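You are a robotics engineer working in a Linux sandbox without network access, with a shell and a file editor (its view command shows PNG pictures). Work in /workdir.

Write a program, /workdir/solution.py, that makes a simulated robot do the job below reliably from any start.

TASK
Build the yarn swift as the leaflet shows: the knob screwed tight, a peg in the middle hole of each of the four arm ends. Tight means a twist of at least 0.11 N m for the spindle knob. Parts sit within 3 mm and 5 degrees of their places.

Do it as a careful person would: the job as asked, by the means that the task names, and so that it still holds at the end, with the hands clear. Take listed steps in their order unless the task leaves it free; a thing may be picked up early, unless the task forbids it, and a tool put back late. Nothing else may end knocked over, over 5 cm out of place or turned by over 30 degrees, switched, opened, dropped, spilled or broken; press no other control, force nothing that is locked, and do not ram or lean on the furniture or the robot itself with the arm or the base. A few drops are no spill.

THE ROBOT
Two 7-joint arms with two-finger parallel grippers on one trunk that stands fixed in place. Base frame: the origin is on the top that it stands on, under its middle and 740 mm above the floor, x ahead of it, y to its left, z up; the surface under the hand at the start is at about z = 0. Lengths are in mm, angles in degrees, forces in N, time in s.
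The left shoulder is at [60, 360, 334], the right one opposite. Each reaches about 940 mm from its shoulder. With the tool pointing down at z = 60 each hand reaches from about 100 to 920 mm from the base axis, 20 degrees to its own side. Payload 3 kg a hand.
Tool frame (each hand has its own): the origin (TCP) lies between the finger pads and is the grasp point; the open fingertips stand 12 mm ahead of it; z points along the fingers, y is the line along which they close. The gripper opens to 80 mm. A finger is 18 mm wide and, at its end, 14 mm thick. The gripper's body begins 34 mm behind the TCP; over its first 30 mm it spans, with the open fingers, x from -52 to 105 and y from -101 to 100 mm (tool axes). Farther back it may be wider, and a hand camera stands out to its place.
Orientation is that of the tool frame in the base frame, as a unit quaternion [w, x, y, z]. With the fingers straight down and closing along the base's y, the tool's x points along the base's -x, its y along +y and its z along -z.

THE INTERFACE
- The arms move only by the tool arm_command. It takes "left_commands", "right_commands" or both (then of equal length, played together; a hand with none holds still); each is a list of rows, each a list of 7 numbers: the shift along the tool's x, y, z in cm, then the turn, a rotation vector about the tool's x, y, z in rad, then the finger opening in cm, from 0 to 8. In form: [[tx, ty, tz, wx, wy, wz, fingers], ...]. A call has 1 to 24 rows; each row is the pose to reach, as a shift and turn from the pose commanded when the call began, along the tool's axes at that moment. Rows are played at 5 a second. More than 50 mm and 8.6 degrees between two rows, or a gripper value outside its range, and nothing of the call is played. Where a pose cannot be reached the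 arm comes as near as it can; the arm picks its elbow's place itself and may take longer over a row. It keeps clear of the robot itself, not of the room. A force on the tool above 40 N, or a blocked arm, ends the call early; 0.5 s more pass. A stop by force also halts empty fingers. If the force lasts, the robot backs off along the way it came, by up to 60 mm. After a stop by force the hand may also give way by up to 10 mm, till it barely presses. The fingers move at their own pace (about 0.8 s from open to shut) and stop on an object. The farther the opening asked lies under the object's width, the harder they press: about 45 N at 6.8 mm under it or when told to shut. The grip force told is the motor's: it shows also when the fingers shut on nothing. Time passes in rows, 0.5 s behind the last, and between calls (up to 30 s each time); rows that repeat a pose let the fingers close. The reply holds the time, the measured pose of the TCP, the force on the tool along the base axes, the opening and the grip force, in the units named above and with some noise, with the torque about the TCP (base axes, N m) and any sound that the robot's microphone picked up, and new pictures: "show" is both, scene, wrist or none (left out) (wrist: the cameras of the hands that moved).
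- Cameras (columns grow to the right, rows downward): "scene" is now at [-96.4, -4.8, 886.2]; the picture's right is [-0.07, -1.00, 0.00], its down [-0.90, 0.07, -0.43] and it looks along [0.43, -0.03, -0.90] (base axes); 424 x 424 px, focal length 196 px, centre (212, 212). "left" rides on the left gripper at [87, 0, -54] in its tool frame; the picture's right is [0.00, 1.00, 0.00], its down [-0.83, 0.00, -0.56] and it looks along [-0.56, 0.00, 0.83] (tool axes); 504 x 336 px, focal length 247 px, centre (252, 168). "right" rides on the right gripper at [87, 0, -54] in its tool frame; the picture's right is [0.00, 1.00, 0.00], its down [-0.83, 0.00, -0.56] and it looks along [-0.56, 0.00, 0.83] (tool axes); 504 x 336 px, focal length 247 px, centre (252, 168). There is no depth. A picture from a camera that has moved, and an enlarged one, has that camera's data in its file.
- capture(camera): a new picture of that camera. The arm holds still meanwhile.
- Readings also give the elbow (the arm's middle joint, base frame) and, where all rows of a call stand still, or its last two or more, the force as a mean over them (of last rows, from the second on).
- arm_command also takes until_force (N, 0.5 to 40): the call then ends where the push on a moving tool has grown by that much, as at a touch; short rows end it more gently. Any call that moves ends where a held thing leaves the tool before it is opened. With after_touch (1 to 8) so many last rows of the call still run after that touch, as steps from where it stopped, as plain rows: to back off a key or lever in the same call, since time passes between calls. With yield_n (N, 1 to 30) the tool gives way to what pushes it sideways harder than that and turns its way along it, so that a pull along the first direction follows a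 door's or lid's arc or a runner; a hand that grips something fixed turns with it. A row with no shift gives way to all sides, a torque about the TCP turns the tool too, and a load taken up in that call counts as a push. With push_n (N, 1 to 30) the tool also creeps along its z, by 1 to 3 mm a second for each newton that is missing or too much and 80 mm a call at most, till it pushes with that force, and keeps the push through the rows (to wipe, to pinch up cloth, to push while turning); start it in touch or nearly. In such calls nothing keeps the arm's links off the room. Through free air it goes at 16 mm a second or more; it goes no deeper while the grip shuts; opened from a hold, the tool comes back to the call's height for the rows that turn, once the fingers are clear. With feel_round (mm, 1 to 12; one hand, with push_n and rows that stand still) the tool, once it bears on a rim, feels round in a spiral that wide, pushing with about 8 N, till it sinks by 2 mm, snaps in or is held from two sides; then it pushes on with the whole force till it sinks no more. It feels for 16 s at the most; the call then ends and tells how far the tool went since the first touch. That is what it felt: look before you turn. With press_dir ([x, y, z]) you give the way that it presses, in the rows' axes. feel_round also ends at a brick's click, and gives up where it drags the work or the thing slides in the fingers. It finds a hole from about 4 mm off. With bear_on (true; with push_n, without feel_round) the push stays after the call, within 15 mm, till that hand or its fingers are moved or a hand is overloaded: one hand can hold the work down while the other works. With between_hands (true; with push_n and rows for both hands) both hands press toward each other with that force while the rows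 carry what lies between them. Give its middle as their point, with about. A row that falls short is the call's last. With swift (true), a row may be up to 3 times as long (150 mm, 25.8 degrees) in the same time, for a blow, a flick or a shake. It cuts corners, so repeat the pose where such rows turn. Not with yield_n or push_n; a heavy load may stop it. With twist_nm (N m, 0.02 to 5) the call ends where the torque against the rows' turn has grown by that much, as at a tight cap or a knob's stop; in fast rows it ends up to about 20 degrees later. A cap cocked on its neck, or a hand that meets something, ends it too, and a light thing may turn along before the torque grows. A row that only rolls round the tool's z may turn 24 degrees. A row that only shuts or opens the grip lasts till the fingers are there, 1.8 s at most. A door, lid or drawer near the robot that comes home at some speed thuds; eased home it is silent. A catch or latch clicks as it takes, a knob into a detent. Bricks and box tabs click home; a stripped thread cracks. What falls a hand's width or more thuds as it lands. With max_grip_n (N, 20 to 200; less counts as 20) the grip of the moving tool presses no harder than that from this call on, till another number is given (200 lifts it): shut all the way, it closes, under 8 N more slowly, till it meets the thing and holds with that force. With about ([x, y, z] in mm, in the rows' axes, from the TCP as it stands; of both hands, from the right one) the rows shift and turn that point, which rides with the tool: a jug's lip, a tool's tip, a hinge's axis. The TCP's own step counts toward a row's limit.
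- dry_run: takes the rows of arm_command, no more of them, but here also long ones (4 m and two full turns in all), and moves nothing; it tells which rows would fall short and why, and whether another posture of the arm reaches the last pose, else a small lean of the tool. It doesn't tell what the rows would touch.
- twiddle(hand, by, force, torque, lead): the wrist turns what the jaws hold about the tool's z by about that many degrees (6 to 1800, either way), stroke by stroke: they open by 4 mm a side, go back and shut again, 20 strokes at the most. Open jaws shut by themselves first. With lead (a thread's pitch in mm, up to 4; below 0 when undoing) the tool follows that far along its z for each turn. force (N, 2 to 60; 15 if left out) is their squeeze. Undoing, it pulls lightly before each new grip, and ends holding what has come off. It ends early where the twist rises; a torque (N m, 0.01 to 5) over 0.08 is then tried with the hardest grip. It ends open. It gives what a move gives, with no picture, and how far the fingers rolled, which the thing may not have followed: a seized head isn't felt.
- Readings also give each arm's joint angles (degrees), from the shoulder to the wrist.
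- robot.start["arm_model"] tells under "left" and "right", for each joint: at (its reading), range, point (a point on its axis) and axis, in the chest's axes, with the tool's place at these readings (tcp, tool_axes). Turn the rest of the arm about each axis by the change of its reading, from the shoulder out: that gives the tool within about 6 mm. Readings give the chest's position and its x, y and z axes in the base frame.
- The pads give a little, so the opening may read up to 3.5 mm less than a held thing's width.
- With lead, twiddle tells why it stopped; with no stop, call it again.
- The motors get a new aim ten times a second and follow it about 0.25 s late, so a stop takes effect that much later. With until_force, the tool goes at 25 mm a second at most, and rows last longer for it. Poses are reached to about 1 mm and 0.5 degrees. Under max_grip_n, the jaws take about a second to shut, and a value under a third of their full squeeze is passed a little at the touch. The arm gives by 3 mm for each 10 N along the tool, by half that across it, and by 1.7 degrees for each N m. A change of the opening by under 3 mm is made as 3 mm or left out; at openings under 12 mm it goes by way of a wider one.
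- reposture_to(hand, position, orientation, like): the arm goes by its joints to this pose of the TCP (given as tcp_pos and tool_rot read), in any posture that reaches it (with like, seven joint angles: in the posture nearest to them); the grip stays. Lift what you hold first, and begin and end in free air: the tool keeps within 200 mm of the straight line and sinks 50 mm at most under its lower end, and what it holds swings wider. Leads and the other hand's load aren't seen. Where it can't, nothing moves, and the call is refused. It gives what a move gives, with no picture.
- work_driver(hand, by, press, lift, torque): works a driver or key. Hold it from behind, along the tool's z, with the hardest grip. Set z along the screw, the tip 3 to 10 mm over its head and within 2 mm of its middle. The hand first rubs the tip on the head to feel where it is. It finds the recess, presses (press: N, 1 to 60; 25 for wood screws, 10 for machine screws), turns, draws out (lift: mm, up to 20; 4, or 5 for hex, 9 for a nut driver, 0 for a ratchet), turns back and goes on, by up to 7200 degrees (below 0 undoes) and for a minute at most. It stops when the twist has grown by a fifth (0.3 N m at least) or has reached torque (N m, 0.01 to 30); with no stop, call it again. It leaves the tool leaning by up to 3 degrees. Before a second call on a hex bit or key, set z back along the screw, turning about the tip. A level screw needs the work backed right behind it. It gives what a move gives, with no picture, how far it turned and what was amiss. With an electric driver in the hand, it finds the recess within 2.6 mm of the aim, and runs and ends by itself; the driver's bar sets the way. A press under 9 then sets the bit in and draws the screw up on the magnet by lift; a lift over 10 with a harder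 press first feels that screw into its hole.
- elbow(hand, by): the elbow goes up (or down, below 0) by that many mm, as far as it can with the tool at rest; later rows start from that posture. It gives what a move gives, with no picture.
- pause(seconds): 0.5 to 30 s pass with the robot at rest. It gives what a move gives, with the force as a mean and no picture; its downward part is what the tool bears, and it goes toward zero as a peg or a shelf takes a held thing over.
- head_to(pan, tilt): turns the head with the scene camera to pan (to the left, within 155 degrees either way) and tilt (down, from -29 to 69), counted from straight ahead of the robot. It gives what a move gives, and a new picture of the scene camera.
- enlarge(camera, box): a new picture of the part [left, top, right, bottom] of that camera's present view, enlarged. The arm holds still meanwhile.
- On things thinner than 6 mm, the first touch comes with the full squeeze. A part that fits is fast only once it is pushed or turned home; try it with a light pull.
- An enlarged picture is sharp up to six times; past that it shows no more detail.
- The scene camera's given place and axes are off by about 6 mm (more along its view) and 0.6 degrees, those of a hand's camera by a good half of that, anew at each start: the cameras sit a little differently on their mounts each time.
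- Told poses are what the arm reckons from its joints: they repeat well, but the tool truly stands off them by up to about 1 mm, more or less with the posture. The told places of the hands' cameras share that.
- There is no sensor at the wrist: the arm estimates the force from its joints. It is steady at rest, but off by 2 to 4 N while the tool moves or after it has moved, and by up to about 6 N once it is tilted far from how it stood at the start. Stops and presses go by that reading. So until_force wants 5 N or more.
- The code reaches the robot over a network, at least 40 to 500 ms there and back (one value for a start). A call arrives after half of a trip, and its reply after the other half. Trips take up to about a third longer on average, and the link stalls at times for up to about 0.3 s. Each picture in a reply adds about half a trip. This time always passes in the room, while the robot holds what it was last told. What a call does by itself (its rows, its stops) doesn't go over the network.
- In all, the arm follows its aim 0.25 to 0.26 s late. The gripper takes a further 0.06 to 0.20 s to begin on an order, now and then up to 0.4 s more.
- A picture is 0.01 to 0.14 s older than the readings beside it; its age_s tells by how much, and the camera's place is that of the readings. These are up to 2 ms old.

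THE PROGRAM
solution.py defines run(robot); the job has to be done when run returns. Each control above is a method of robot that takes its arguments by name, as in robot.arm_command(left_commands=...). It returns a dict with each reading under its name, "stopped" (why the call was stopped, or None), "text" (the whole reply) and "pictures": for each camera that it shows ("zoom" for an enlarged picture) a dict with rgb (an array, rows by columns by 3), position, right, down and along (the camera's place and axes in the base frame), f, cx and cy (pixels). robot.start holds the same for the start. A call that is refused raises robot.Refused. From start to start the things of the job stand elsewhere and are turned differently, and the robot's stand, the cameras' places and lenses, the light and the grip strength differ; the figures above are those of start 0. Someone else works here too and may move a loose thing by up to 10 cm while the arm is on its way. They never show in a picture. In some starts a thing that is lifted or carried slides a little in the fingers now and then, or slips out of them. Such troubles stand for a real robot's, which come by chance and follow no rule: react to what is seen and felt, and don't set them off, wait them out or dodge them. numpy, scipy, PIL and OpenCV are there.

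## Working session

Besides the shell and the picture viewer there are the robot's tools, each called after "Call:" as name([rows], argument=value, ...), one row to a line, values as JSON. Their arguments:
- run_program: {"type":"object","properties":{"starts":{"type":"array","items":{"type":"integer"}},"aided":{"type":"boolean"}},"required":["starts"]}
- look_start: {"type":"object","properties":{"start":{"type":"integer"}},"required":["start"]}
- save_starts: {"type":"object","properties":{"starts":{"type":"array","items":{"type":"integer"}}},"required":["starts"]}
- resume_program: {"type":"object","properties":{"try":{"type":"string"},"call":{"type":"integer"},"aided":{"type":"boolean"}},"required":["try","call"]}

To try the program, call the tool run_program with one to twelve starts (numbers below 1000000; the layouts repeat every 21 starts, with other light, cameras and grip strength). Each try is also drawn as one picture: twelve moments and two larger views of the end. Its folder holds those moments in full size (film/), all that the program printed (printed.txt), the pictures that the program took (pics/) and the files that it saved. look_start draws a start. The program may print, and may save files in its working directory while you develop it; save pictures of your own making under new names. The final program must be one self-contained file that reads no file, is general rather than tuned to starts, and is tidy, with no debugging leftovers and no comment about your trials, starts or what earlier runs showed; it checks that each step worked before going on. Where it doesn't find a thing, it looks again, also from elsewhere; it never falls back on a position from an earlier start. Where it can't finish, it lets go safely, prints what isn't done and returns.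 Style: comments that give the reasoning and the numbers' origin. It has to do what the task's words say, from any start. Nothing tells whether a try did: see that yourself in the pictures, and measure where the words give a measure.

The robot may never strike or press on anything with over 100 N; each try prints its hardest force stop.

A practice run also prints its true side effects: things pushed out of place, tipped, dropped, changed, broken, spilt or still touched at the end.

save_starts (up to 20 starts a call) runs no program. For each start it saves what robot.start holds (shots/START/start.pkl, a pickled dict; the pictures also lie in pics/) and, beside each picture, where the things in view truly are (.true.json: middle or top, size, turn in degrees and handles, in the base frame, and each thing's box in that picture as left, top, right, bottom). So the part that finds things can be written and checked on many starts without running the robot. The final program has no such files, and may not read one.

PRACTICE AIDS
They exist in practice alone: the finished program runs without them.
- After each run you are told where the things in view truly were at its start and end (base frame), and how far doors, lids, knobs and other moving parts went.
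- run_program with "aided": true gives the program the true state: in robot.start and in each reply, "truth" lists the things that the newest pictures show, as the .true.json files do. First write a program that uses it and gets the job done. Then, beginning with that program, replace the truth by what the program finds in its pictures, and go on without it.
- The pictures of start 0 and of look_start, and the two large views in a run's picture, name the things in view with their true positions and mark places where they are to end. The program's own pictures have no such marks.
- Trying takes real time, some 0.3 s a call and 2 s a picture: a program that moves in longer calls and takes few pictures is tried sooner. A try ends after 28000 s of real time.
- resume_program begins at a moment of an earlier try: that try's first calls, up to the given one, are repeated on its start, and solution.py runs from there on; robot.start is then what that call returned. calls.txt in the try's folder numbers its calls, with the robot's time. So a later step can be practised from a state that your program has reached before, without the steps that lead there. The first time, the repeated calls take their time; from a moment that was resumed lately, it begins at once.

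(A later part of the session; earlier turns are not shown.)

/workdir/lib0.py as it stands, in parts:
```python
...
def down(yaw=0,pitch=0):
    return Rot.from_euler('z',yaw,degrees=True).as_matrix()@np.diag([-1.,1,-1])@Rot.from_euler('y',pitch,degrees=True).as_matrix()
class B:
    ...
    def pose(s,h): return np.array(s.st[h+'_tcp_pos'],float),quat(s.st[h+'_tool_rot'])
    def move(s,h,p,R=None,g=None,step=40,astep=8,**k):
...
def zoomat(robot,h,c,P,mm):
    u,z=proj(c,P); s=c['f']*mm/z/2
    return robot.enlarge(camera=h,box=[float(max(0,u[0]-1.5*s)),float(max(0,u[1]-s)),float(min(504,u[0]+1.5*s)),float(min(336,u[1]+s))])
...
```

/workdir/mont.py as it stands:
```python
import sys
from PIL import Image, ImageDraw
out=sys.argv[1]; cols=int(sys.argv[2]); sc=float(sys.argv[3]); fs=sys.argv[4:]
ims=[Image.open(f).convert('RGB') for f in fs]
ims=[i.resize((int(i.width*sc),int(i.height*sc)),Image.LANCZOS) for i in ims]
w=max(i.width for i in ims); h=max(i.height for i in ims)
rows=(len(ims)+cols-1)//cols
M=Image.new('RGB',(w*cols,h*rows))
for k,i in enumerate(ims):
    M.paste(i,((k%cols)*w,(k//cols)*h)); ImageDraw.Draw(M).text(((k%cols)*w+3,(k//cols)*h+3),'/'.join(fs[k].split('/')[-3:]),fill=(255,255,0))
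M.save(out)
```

Call:
run_program(starts=[0])

```text
start 0: the program ran to its end; ended at 60 s after 54 calls; force stops 0; side effects: none; picture: runs/005_start0/film.png
truly, at the start (base frame, mm): cross foot middle [410.0, -315.0, 22.0], turned 90.0 degrees; swift spacer middle [515.0, -230.0, 31.0], turned 90.0 degrees; swift arm middle [620.0, -256.0, 20.0], turned 90.0 degrees; nylon washer middle [515.0, -310.0, 15.0], turned 90.0 degrees; swift arm middle [620.0, 216.0, 20.0], turned 90.0 degrees; nylon washer middle [407.0, -56.0, 15.0], turned -30.0 degrees; yarn peg middle [415.0, 170.0, 66.0], turned 90.0 degrees; yarn peg middle [415.0, 228.0, 66.0], turned 90.0 degrees; yarn peg middle [415.0, 286.0, 66.0], turned 90.0 degrees; yarn peg middle [415.0, 344.0, 66.0], turned 90.0 degrees; spindle knob middle [515.0, 280.0, 22.0], turned 90.0 degrees; swift foot with spindle middle [515.0, -20.0, 67.0], turned 90.0 degrees; grey project board middle [515.0, -20.0, 16.0], turned 90.0 degrees; yarn swift leaflet middle [208.0, -31.0, 133.0], turned 80.0 degrees
truly, at the end (base frame, mm): cross foot middle [410.0, -315.0, 22.0], turned 90.0 degrees; swift spacer middle [515.0, -230.0, 31.0], turned 90.0 degrees; swift arm middle [620.0, -256.0, 20.0], turned 90.0 degrees; nylon washer middle [515.0, -310.0, 15.0], turned 90.0 degrees; swift arm middle [620.0, 216.0, 20.0], turned 90.0 degrees; nylon washer middle [407.0, -56.0, 15.0], turned -30.0 degrees; yarn peg middle [415.0, 170.0, 66.0], turned 90.0 degrees; yarn peg middle [415.0, 228.0, 66.0], turned 90.0 degrees; yarn peg middle [415.0, 286.0, 66.0], turned 90.0 degrees; yarn peg middle [415.0, 344.0, 66.0], turned 90.0 degrees; spindle knob middle [515.0, 280.0, 22.0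], turned 90.0 degrees; swift foot with spindle middle [515.0, -20.0, 67.0], turned 90.0 degrees; grey project board middle [515.0, -20.0, 16.0], turned 90.0 degrees
7, -33.5, 24.2, 69.3] [0.8, 0.3, -0.9] 79.9 None
right [469.3 -20.  200. ] -> [469.5, -19.9, 200.0] [35.2, 4.6, 4.8, 138.8, -32.5, 24.8, 68.4] [1.4, 0.4, -2.3] 79.9 None
right [428.8 -20.  200. ] -> [428.9, -20.2, 200.0] [36.7, 0.2, 6.3, 144.2, -34.0, 24.5, 72.5] [2.6, 0.9, -3.0] 79.9 None
right [428.8 -20.  183.7] -> [428.7, -19.6, 183.8] [36.5, 2.6, 6.1, 143.9, -37.2, 23.0, 76.0] [1.0, 1.0, -1.4] 79.9 None
right [428.8 -20.  200. ] -> [428.1, -20.9, 199.4] [36.5, 0.2, 6.5, 144.3, -34.7, 24.4, 73.1] [0.4, -0.2, -1.3] 79.9 None
right [ 365.7 -315.   200. ] -> [364.9, -314.6, 200.2] [41.5, -43.6, -45.4, 173.9, -50.0, 40.1, 41.9] [0.3, 0.1, -1.6] 79.9 None
right [ 365.7 -315.   127.4] -> [366.2, -314.8, 151.7] [47.5, -30.9, -56.0, 173.5, -61.2, 27.8, 49.4] [-0.5, -1.0, -0.5] 79.9 None
right [ 365.7 -315.   200. ] -> [366.1, -314.6, 200.5] [45.2, -45.7, -49.4, 173.1, -53.9, 43.0, 44.7] [0.4, -0.9, -2.1] 79.9 None
right [ 450 -400  350] -> [449.4, -400.0, 350.5] [52.8, -46.3, -49.5, 142.3, -34.9, 74.8, 23.8] [-0.6, 0.6, -0.6] 79.9 None
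left [556.3 280.  200. ] -> [556.2, 280.2, 199.9] [5.3, 21.7, 2.4, 107.1, 3.4, 85.0, 6.6] [1.5, 2.0, 0.6] 79.9 None
left [556.3 280.  158.6] -> [556.4, 280.2, 159.1] [5.3, 25.3, 2.4, 108.4, 3.4, 80.2, 6.3] [-0.2, 1.3, 1.4] 79.9 None
left [556.3 280.  200. ] -> [556.1, 279.9, 199.4] [5.3, 21.6, 2.5, 107.3, 3.2, 84.7, 6.3] [1.2, -1.3, 2.5] 79.9 None
left [515.  333.3 200. ] -> [514.8, 333.5, 200.3] [-3.1, -3.0, 2.8, 143.9, 23.5, 41.7, -108.3] [-0.1, 0.5, 0.6] 79.9 None
left [515.  333.3 123.1] -> [516.1, 333.1, 122.7] [-2.5, 8.2, 3.9, 144.5, 29.8, 30.4, -114.7] [1.6, 1.9, 0.5] 79.9 None
left [515.  333.3 200. ] -> [514.0, 333.0, 201.0] [-2.7, -3.3, 2.7, 144.3, 23.1, 41.2, -107.6] [1.1, 0.5, 2.3] 79.9 None
left [415.  94. 200.] -> [413.7, 94.6, 199.3] [-47.4, -30.4, 88.0, 139.6, 23.0, 53.9, 111.8] [1.4, -2.6, 2.3] 79.9 None
left [415.   94.  186.7] -> [416.0, 94.3, 187.2] [-50.5, -33.4, 91.4, 139.2, 27.1, 53.6, 109.5] [-1.1, 0.1, 3.5] 79.9 None
left [415.  94. 200.] -> [414.7, 93.5, 200.7] [-48.5, -36.6, 88.4, 138.4, 29.9, 57.2, 106.8] [0.9, -0.5, 2.8] 79.9 None
left [594.7 216.  200. ] -> [594.8, 215.9, 199.2] [-109.2, -20.3, 122.9, 124.4, 23.5, 46.8, -1.4] [-0.3, -1.4, 2.0] 79.9 None
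left [594.7 216.  131.5] -> [594.4, 215.6, 131.6] [-116.1, -28.1, 131.6, 125.2, 33.2, 39.8, -7.1] [-1.0, 0.1, 1.5] 79.9 None
left [594.7 216.  200. ] -> [594.6, 216.3, 200.4] [-109.9, -19.5, 123.7, 124.7, 22.6, 46.4, -0.8] [-0.5, 0.1, 1.0] 79.9 None
```

```bash
cd /workdir; python3 mont.py pics/a.png 4 0.95 runs/005_start0/pics/*zoom.png;  python3 mont.py pics/b.png 4 0.8 $(ls runs/005_start0/pics/*{left,right}.png | sort | tail -13); for f in runs/005_start0/pics/*zoom.json; do python3 -c "
import json,sys;j=json.load(open('$f'));print('$f',j['f'],j['position'])"; done
```

```text
runs/005_start0/pics/004_zoom.json 1078.0 [515.6, -309.5, 179.3]
runs/005_start0/pics/009_zoom.json 1073.3 [515.9, -229.0, 211.0]
runs/005_start0/pics/014_zoom.json 1079.8 [410.8, -314.1, 193.5]
runs/005_start0/pics/019_zoom.json 1078.9 [620.2, -253.9, 189.5]
runs/005_start0/pics/023_zoom.json 767.7 [619.8, -408.9, 188.8]
runs/005_start0/pics/028_zoom.json 1074.7 [516.6, -18.6, 282.2]
runs/005_start0/pics/033_zoom.json 1203.2 [370.3, -18.7, 215.9]
runs/005_start0/pics/037_zoom.json 594.4 [329.1, -18.3, 205.5]
runs/005_start0/pics/042_zoom.json 1458.8 [272.0, -313.6, 190.8]
runs/005_start0/pics/048_zoom.json 1479.6 [514.0, 279.8, 252.5]
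runs/005_start0/pics/053_zoom.json 1340.8 [514.6, 430.9, 152.3]
runs/005_start0/pics/058_zoom.json 595.0 [416.2, -4.1, 216.6]
runs/005_start0/pics/063_zoom.json 1343.7 [506.6, 214.5, 184.8]
```

View /workdir/pics/a.png

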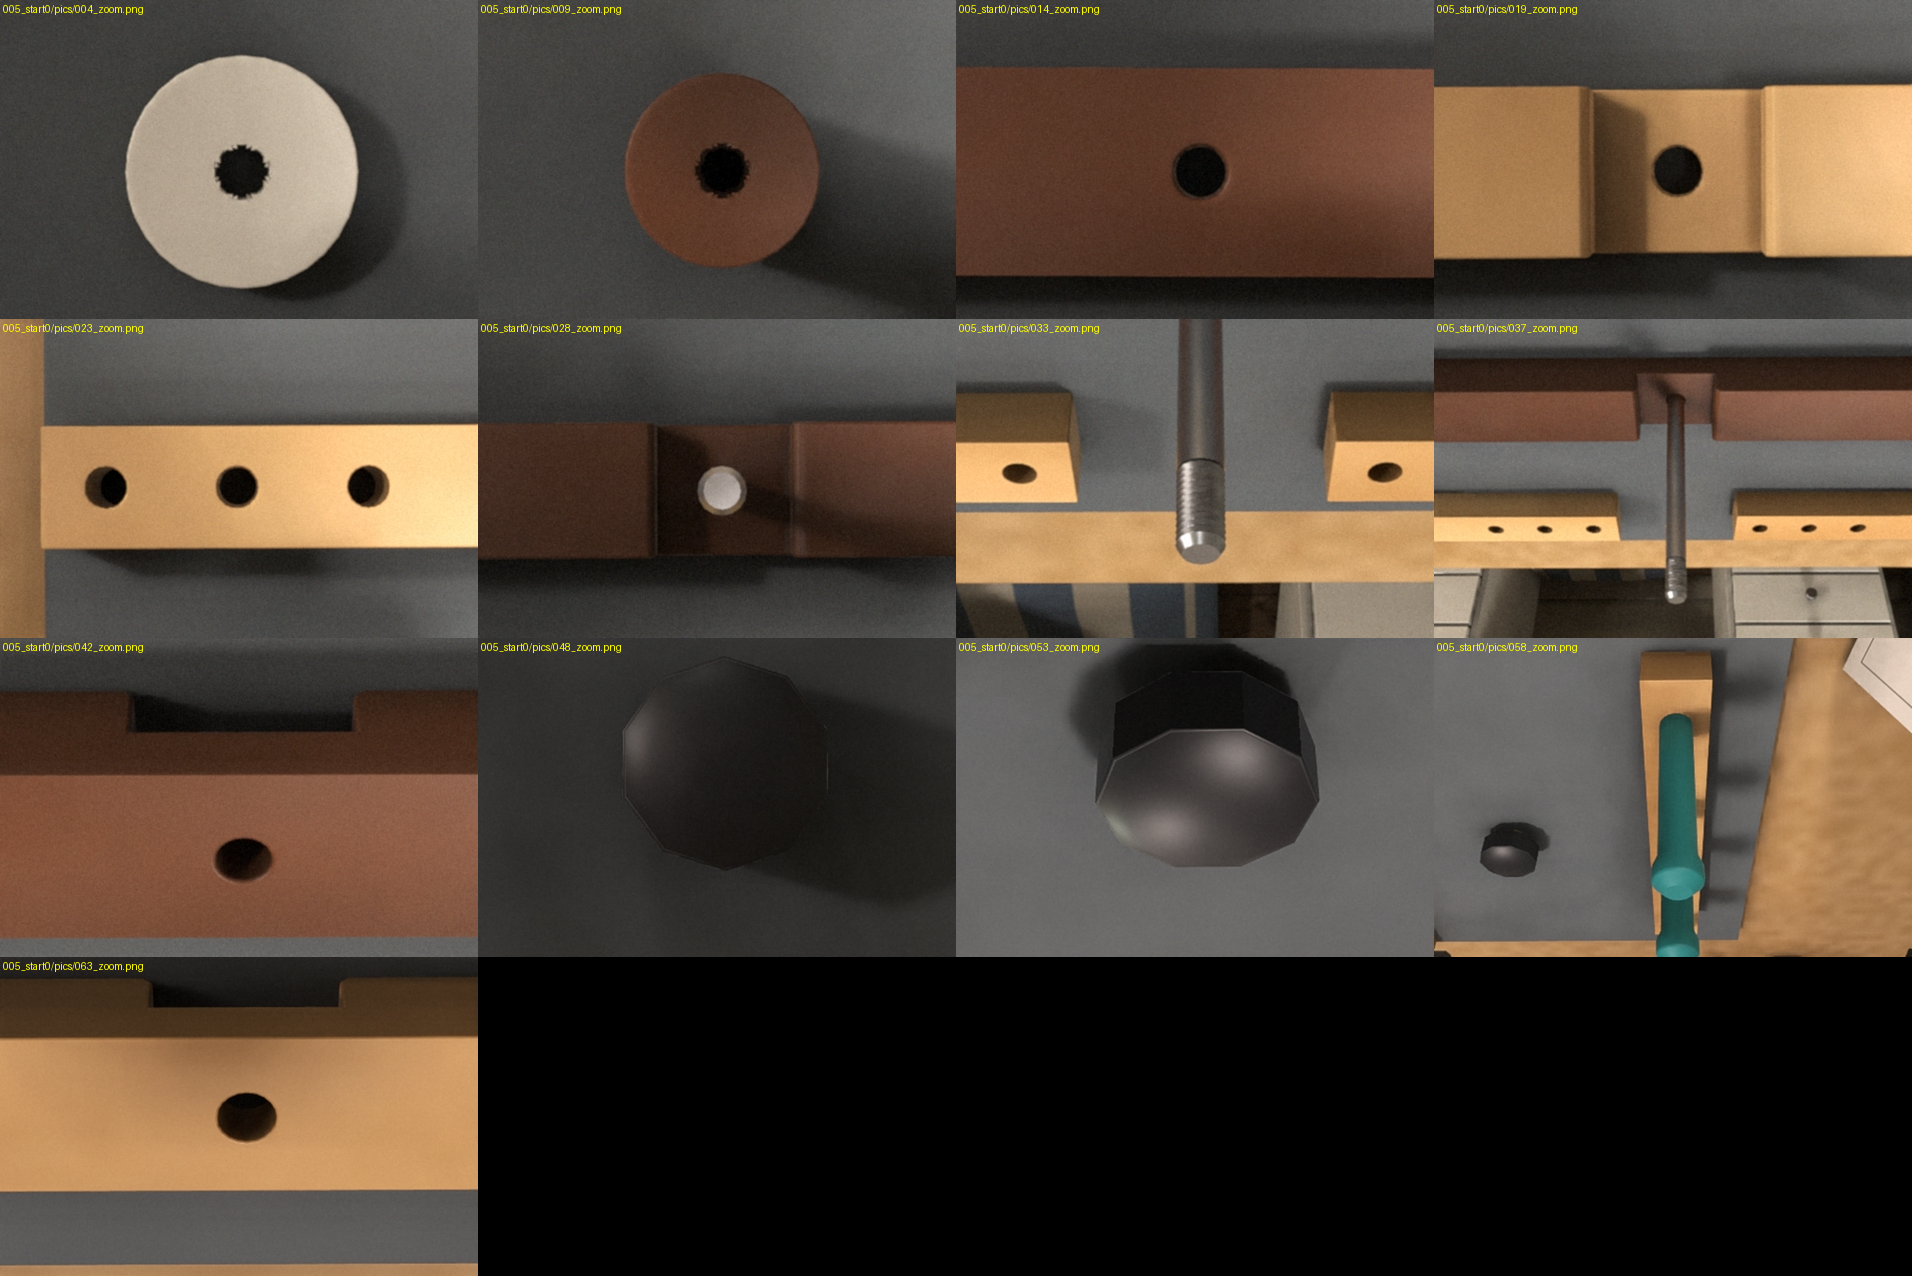

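View /workdir/pics/b.png

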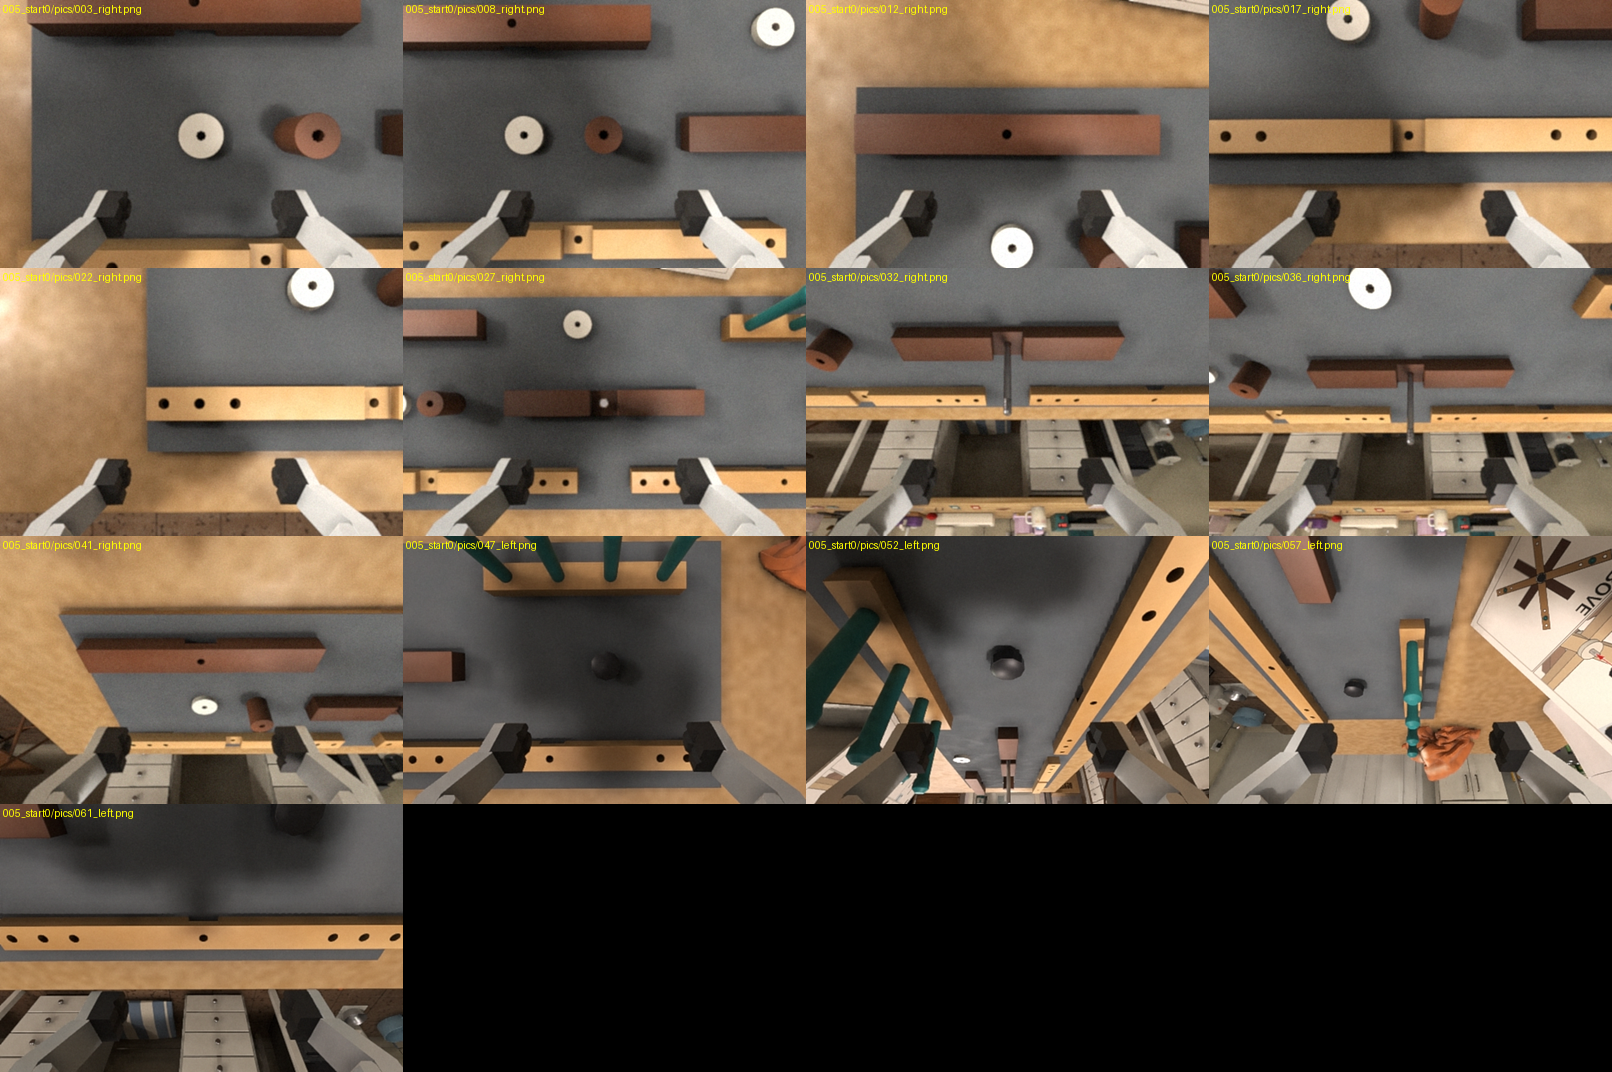

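```bash
cd /workdir; cat lib0.py > solution.py; cat >> solution.py <<'E'
def run(robot):
    b=B(robot)
    b.move('right',[520,-150,300],down(0),g=32)
    R=down(-90,-56)
    r=b.move('left',[520,120,360],R,show='wrist')
    c=r['pictures']['left']
    zoomat(robot,'left',c,[520,-150,350],220)
    b.move('right',[520,-150,300],down(-90),g=32)
    zoomat(robot,'left',c,[520,-150,350],220)
    zoomat(robot,'left',c,[520,-150,320],80)
    b.move('right',[520,-150,300],down(-90),g=80)
    zoomat(robot,'left',c,[520,-150,350],220)
    b.move('right',[520,-150,350],down(90,-70),g=32)
    zoomat(robot,'left',c,[520,-150,350],220)
    robot.capture(camera='right')
    b.move('right',[520,-150,350],down(90,-70),g=0)
    robot.capture(camera='right')
E
```

```text
(no output)
```

Call:
run_program(starts=[0])

```text
start 0: the program ran to its end; ended at 16 s after 13 calls; force stops 0; side effects: none; picture: runs/006_start0/film.png
truly, at the start (base frame, mm): cross foot middle [410.0, -315.0, 22.0], turned 90.0 degrees; swift spacer middle [515.0, -230.0, 31.0], turned 90.0 degrees; swift arm middle [620.0, -256.0, 20.0], turned 90.0 degrees; nylon washer middle [515.0, -310.0, 15.0], turned 90.0 degrees; swift arm middle [620.0, 216.0, 20.0], turned 90.0 degrees; nylon washer middle [407.0, -56.0, 15.0], turned -30.0 degrees; yarn peg middle [415.0, 170.0, 66.0], turned 90.0 degrees; yarn peg middle [415.0, 228.0, 66.0], turned 90.0 degrees; yarn peg middle [415.0, 286.0, 66.0], turned 90.0 degrees; yarn peg middle [415.0, 344.0, 66.0], turned 90.0 degrees; spindle knob middle [515.0, 280.0, 22.0], turned 90.0 degrees; swift foot with spindle middle [515.0, -20.0, 67.0], turned 90.0 degrees; grey project board middle [515.0, -20.0, 16.0], turned 90.0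 degrees; yarn swift leaflet middle [208.0, -31.0, 133.0], turned 80.0 degrees
truly, at the end (base frame, mm): cross foot middle [410.0, -315.0, 22.0], turned 90.0 degrees; swift spacer middle [515.0, -230.0, 31.0], turned 90.0 degrees; swift arm middle [620.0, -256.0, 20.0], turned 90.0 degrees; nylon washer middle [515.0, -310.0, 15.0], turned 90.0 degrees; swift arm middle [620.0, 216.0, 20.0], turned 90.0 degrees; nylon washer middle [407.0, -56.0, 15.0], turned -30.0 degrees; yarn peg middle [415.0, 170.0, 66.0], turned 90.0 degrees; yarn peg middle [415.0, 228.0, 66.0], turned 90.0 degrees; yarn peg middle [415.0, 286.0, 66.0], turned 90.0 degrees; yarn peg middle [415.0, 344.0, 66.0], turned 90.0 degrees; spindle knob middle [515.0, 280.0, 22.0], turned 90.0 degrees; swift foot with spindle middle [515.0, -20.0, 67.0], turned 90.0 degrees; grey project board middle [515.0, -20.0, 16.0], turned 90.0 degrees; yarn swift leaflet middle [208.0, -31.0, 133.0], turned 80.0 degrees
right [ 520 -150  300] -> [520.2, -149.9, 299.5] [15.7, -5.1, 8.7, 129.5, 1.1, 55.5, 23.9] [0.2, -0.2, -2.0] 32.4 None
left [520 120 360] -> [520.0, 119.0, 360.6] [34.3, -10.2, -19.9, 134.7, 63.7, 58.7, -113.5] [1.3, 0.7, -0.5] 79.9 None
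right [ 520 -150  300] -> [519.4, -150.2, 300.1] [11.7, -5.3, 12.7, 129.6, 1.2, 55.6, 114.0] [-0.1, 0.5, -1.2] 32.4 None
right [ 520 -150  300] -> [520.4, -150.1, 300.1] [11.7, -5.1, 12.7, 129.4, 1.2, 55.6, 113.2] [-0.5, 0.5, -1.1] 79.9 None
right [ 520 -150  350] -> [520.3, -150.5, 349.7] [98.5, -83.9, -84.2, 142.5, -26.9, 33.6, -60.3] [0.4, -1.1, -0.1] 32.2 None
right [ 520 -150  350] -> [519.8, -149.3, 350.4] [98.6, -83.7, -84.1, 142.7, -26.9, 33.3, -60.1] [0.5, -0.9, 0.0] 0.0 None
```

```bash
cd /workdir; python3 mont.py pics/a.png 3 1.25 $(ls runs/006_start0/pics/*.png | sort | tail -8); cat runs/006_start0/pics/*zoom.json
```

```text
{"position": [519.9, 212.6, 318.6], "right": [1.0, -0.0014, -0.0016], "down": [0.0016, 0.0015, 1.0], "along": [-0.0015, -1.0, 0.0015], "f": 553.6, "cx": 250.8, "cy": 120.9, "age_s": 0.03}{"position": [519.5, 212.8, 318.4], "right": [1.0, 0.0004, -0.0024], "down": [0.0023, 0.0016, 1.0], "along": [0.0004, -1.0, 0.0016], "f": 553.6, "cx": 250.8, "cy": 120.9, "age_s": 0.027}{"position": [519.5, 212.8, 318.4], "right": [1.0, 0.0004, -0.0024], "down": [0.0023, 0.0016, 1.0], "along": [0.0004, -1.0, 0.0016], "f": 1523.1, "cx": 248.3, "cy": 164.3, "age_s": 0.018}{"position": [519.5, 212.9, 318.5], "right": [1.0, 0.0004, -0.0024], "down": [0.0023, 0.0016, 1.0], "along": [0.0004, -1.0, 0.0016], "f": 553.6, "cx": 250.8, "cy": 120.9, "age_s": 0.046}{"position": [519.5, 212.8, 318.5], "right": [1.0, 0.0004, -0.0023], "down": [0.0022, 0.0015, 1.0], "along": [0.0004, -1.0, 0.0015], "f": 553.6, "cx": 250.8, "cy": 120.9, "age_s": 0.037}
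```

View /workdir/pics/a.png

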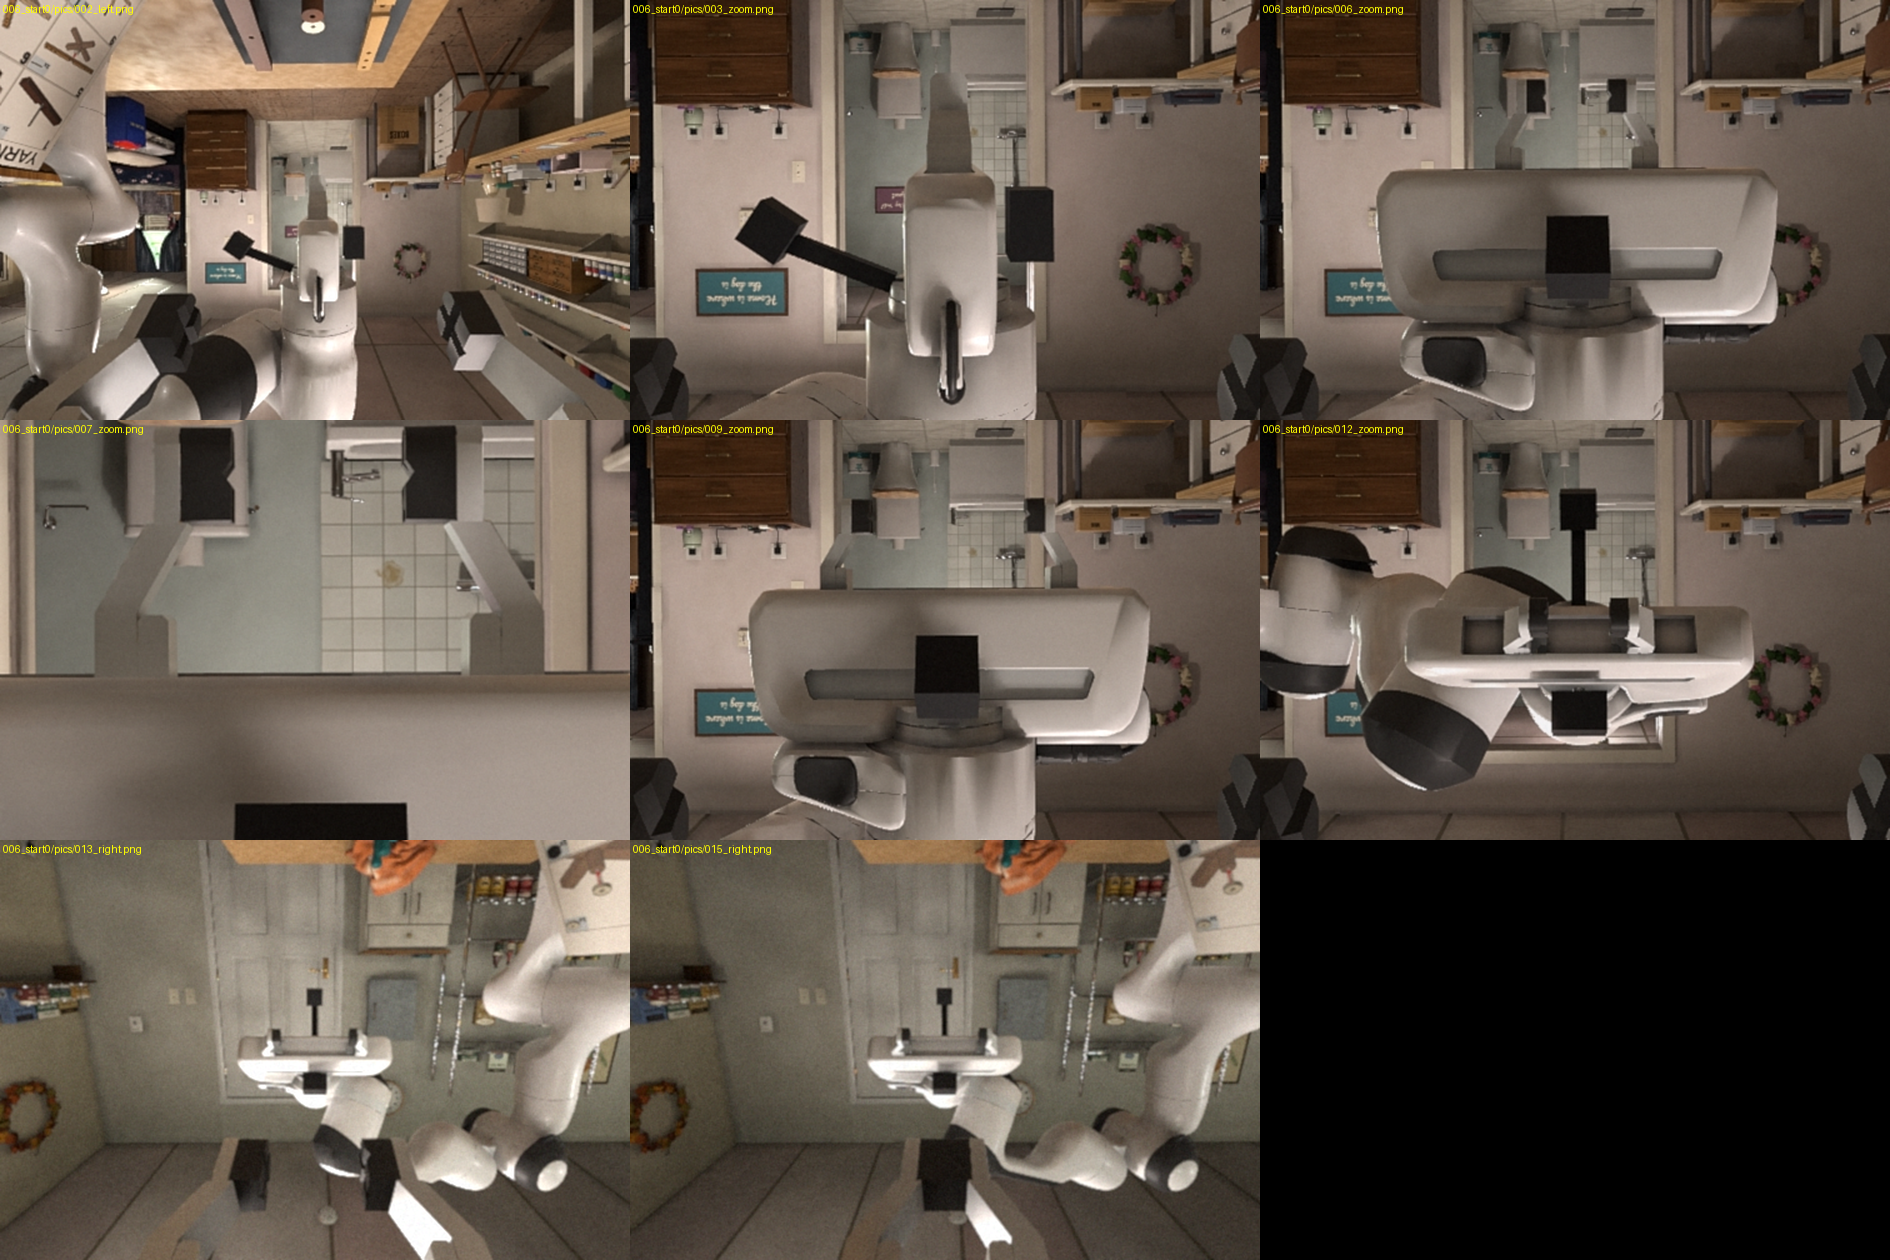

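```bash
cd /workdir; cat lib0.py > solution.py; cat >> solution.py <<'E'
def fine(b,h,p,R,n=3):
    for i in range(n):
        b.move(h,p,R)
        if np.linalg.norm(b.pose(h)[0]-p)<0.25: break
def grip(b,h,w,**k):
    b.g[h]=w/10
    b.st=b.r.arm_command(**{h+'_commands':[[0,0,0,0,0,0,w/10]]*2},**k)
    print('grip',b.st[h+'_grip_width'],b.st[h+'_finger_force'],b.st[h+'_tcp_pos'],b.st[h+'_contact_force'])
def tr(b,name):
    r=b.r.capture(camera='scene')
    for t in r.get('truth',[]):
        if any(n in t['name'] for n in name): print('   T',t['name'],t['centre'],t['yaw'],t['tilt'])
def hd(yaw): return np.array([-np.cos(np.radians(yaw)),-np.sin(np.radians(yaw)),0])
def part(b,h,P,yaw,pitch,off,dz,w,S,yaw2,zfinal,ztip):
    # P: hole on top face; TCP dz above the top face
    R=down(yaw,pitch); p=np.array(P,float)-off*hd(yaw)+[0,0,dz]
    b.move(h,[p[0],p[1],200],R,g=w+24)
    b.move(h,p+[0,0,30],R)
    fine(b,h,p,R)
    b.r.capture(camera=h)
    grip(b,h,0)
    b.move(h,[p[0],p[1],190],R,show='wrist')
    R=down(yaw2,pitch); p=np.array([S[0],S[1],0.])-off*hd(yaw2)
    b.move(h,p+[0,0,190],R)
    fine(b,h,p+[0,0,ztip+dz+3],R)
    b.r.capture(camera=h)
    b.move(h,p+[0,0,zfinal+dz-1],R,step=5,until_force=6,show='wrist')
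    print(b.st['text'][:300])
    grip(b,h,w+15)
    q=b.pose(h)[0]
    b.move(h,[q[0],q[1],200],R)
def run(robot):
    b=B(robot)
    b.move('left',[450,400,320],down(0))
    S=[515,-20]
    part(b,'right',[410,-315,33],90,36,52,0,34,S,0,33,122+11)
    b.move('right',[450,-350,250],down(0)); tr(b,['foot'])
    part(b,'right',[515,-230,51],0,30,0,2,32,S,0,73,122+40)
    b.move('right',[450,-350,250],down(0)); tr(b,['foot','spacer'])
    part(b,'right',[515,-310,19],0,30,0,8,38,S,0,81,122+8)
    b.move('right',[450,-350,250],down(0)); tr(b,['foot','spacer','washer'])
    part(b,'right',[620,-256,29],90,34,42,0,28,S,135,99,122+18)
    b.move('right',[450,-350,250],down(0)); tr(b,['foot','spacer','washer','arm'])
    part(b,'left',[620,216,29],-90,34,42,0,28,S,-135,99,122+9)
    b.move('left',[450,350,250],down(0)); tr(b,['foot','spacer','washer','arm'])
E
```

```text
(no output)
```

Call:
run_program(starts=[0], aided=true)

```text
start 0: the program ran to its end; ended at 108 s after 90 calls; force stops 0; side effects: none; picture: runs/007_start0/film.png
truly, at the start (base frame, mm): cross foot middle [410.0, -315.0, 22.0], turned 90.0 degrees; swift spacer middle [515.0, -230.0, 31.0], turned 90.0 degrees; swift arm middle [620.0, -256.0, 20.0], turned 90.0 degrees; nylon washer middle [515.0, -310.0, 15.0], turned 90.0 degrees; swift arm middle [620.0, 216.0, 20.0], turned 90.0 degrees; nylon washer middle [407.0, -56.0, 15.0], turned -30.0 degrees; yarn peg middle [415.0, 170.0, 66.0], turned 90.0 degrees; yarn peg middle [415.0, 228.0, 66.0], turned 90.0 degrees; yarn peg middle [415.0, 286.0, 66.0], turned 90.0 degrees; yarn peg middle [415.0, 344.0, 66.0], turned 90.0 degrees; spindle knob middle [515.0, 280.0, 22.0], turned 90.0 degrees; swift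 foot with spindle middle [515.0, -20.0, 67.0], turned 90.0 degrees; grey project board middle [515.0, -20.0, 16.0], turned 90.0 degrees; yarn swift leaflet middle [208.0, -31.0, 133.0], turned 80.0 degrees
truly, at the end (base frame, mm): cross foot middle [514.0, -19.0, 22.0], turned -1.0 degrees; swift spacer middle [515.0, -19.0, 53.0], turned 92.0 degrees; swift arm middle [514.0, -19.0, 90.0], turned 135.0 degrees; swift arm middle [514.0, -19.0, 90.0], turned 45.0 degrees; nylon washer middle [407.0, -56.0, 15.0], turned -30.0 degrees; yarn peg middle [415.0, 170.0, 66.0], turned 90.0 degrees; yarn peg middle [415.0, 228.0, 66.0], turned 90.0 degrees; yarn peg middle [415.0, 286.0, 66.0], turned 90.0 degrees; yarn peg middle [415.0, 344.0, 66.0], turned 90.0 degrees; spindle knob middle [515.0, 280.0, 22.0], turned 90.0 degrees; orange t-shirt middle [338.0, 569.0, 31.0], its own corners (two of the hem, then the upper outer ends) [[327.0, 601.0, 9.0], [320.0, 575.0, 1.0], [252.0, 511.0, 1.0], [438.0, 597.0, 2.0]], the middle of its top edge [355.0, 526.0, 2.0], 22% lying open; swift foot with spindle middle [514.0, -19.0, 67.0], turned 90.0 degrees; grey project board middle [515.0, -20.0, 16.0], turned 90.0 degrees; yarn swift leaflet middle [208.0, -31.0, 133.0], turned 80.0 degrees
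 washer [407.0, -56.0, 15.0] -30.0 0
   T swift foot with spindle [514.0, -19.0, 67.0] 90.0 0
left [620. 174. 200.] -> [619.9, 173.8, 199.6] [17.7, 25.4, 10.5, 104.1, -35.9, 72.8, -44.4] [0.5, 0.2, 3.7] 52.1 None
left [620. 174.  59.] -> [620.4, 174.2, 59.1] [19.0, 39.6, 7.8, 103.4, -41.5, 61.1, -36.1] [1.3, 1.1, 1.6] 52.1 None
left [620. 174.  29.] -> [620.3, 173.2, 29.6] [19.3, 43.5, 7.3, 101.5, -41.9, 59.8, -34.8] [1.0, -0.7, 3.4] 52.1 None
left [620. 174.  29.] -> [619.8, 174.7, 29.2] [19.2, 43.3, 7.2, 102.0, -42.2, 59.4, -35.0] [1.6, -1.2, 2.4] 52.1 None
left [620. 174.  29.] -> [619.7, 173.6, 28.9] [19.3, 43.5, 7.3, 101.7, -41.9, 59.7, -34.8] [1.1, -0.4, 1.6] 52.1 None
grip 27.6 44.8 [619.5, 173.5, 28.8] [0.7, -0.1, 1.3]
left [620. 174. 190.] -> [619.2, 175.3, 189.4] [17.7, 25.7, 10.1, 105.1, -36.1, 71.0, -43.8] [0.7, 0.5, 1.6] 27.6 None
left [485.3 -49.7 190. ] -> [485.2, -49.6, 189.7] [31.9, 22.5, 22.1, 113.0, -48.9, 62.3, -52.3] [0.0, -0.1, 2.2] 27.6 None
left [485.3 -49.7 134. ] -> [485.6, -49.6, 134.5] [33.1, 28.5, 20.3, 112.5, -53.1, 59.2, -47.5] [-0.3, -1.4, 5.9] 27.6 None
left [485.3 -49.7 134. ] -> [485.7, -49.5, 133.8] [33.1, 28.6, 20.3, 112.5, -53.1, 59.3, -47.5] [1.3, -0.4, 3.9] 27.6 None
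left [485.3 -49.7 134. ] -> [484.9, -49.2, 134.0] [33.2, 28.5, 20.3, 112.7, -53.1, 59.2, -47.0] [1.4, 0.7, -0.2] 27.6 None
left [485.3 -49.7  98. ] -> [485.0, -50.0, 114.5] [33.7, 30.8, 19.6, 112.1, -54.6, 58.2, -45.4] [-0.2, 0.0, 2.7] 27.6 stopped in row 6 (left hand): the force on the tool changed by as much as was asked; the commanded pose now lies on the row's line, as far along as the tool got
clock: 101.7
left_tcp_pos: [485.0, -50.0, 114.5]
left_tool_rot: [-0.113, 0.882, 0.368, 0.272]
left_contact_force: [-0.2, 0.0, 2.7]
left_torque: [0.12, 0.23, 0.25]
left_grip_width: 27.6
left_finger_force: 44.7
left_joint angles: [33.7, 30.8, 19.6, 112.1, -54.6, 58.2, -45.4]
left_elbow: [235.0, 209.9,
grip 42.7 0.1 [485.0, -50.0, 114.4] [0.4, 0.6, 2.6]
left [485. -50. 200.] -> [485.4, -49.5, 199.9] [31.7, 21.4, 22.3, 112.9, -47.9, 62.9, -53.1] [0.3, -2.0, 1.7] 42.7 None
left [450 350 250] -> [452.3, 349.9, 251.0] [4.4, -20.4, -3.0, 153.2, -1.1, 47.4, 2.0] [0.4, -2.5, 2.0] 42.7 None
   T cross foot [514.0, -19.0, 22.0] -1.0 180
   T swift arm [514.0, -19.0, 90.0] 135.0 0
   T nylon washer [515.0, -19.0, 77.0] 90.0 0
   T swift arm [514.0, -19.0, 90.0] 45.0 180
   T nylon washer [407.0, -56.0, 15.0] -30.0 0
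   T swift foot with spindle [514.0, -19.0, 67.0] 90.0 0
```

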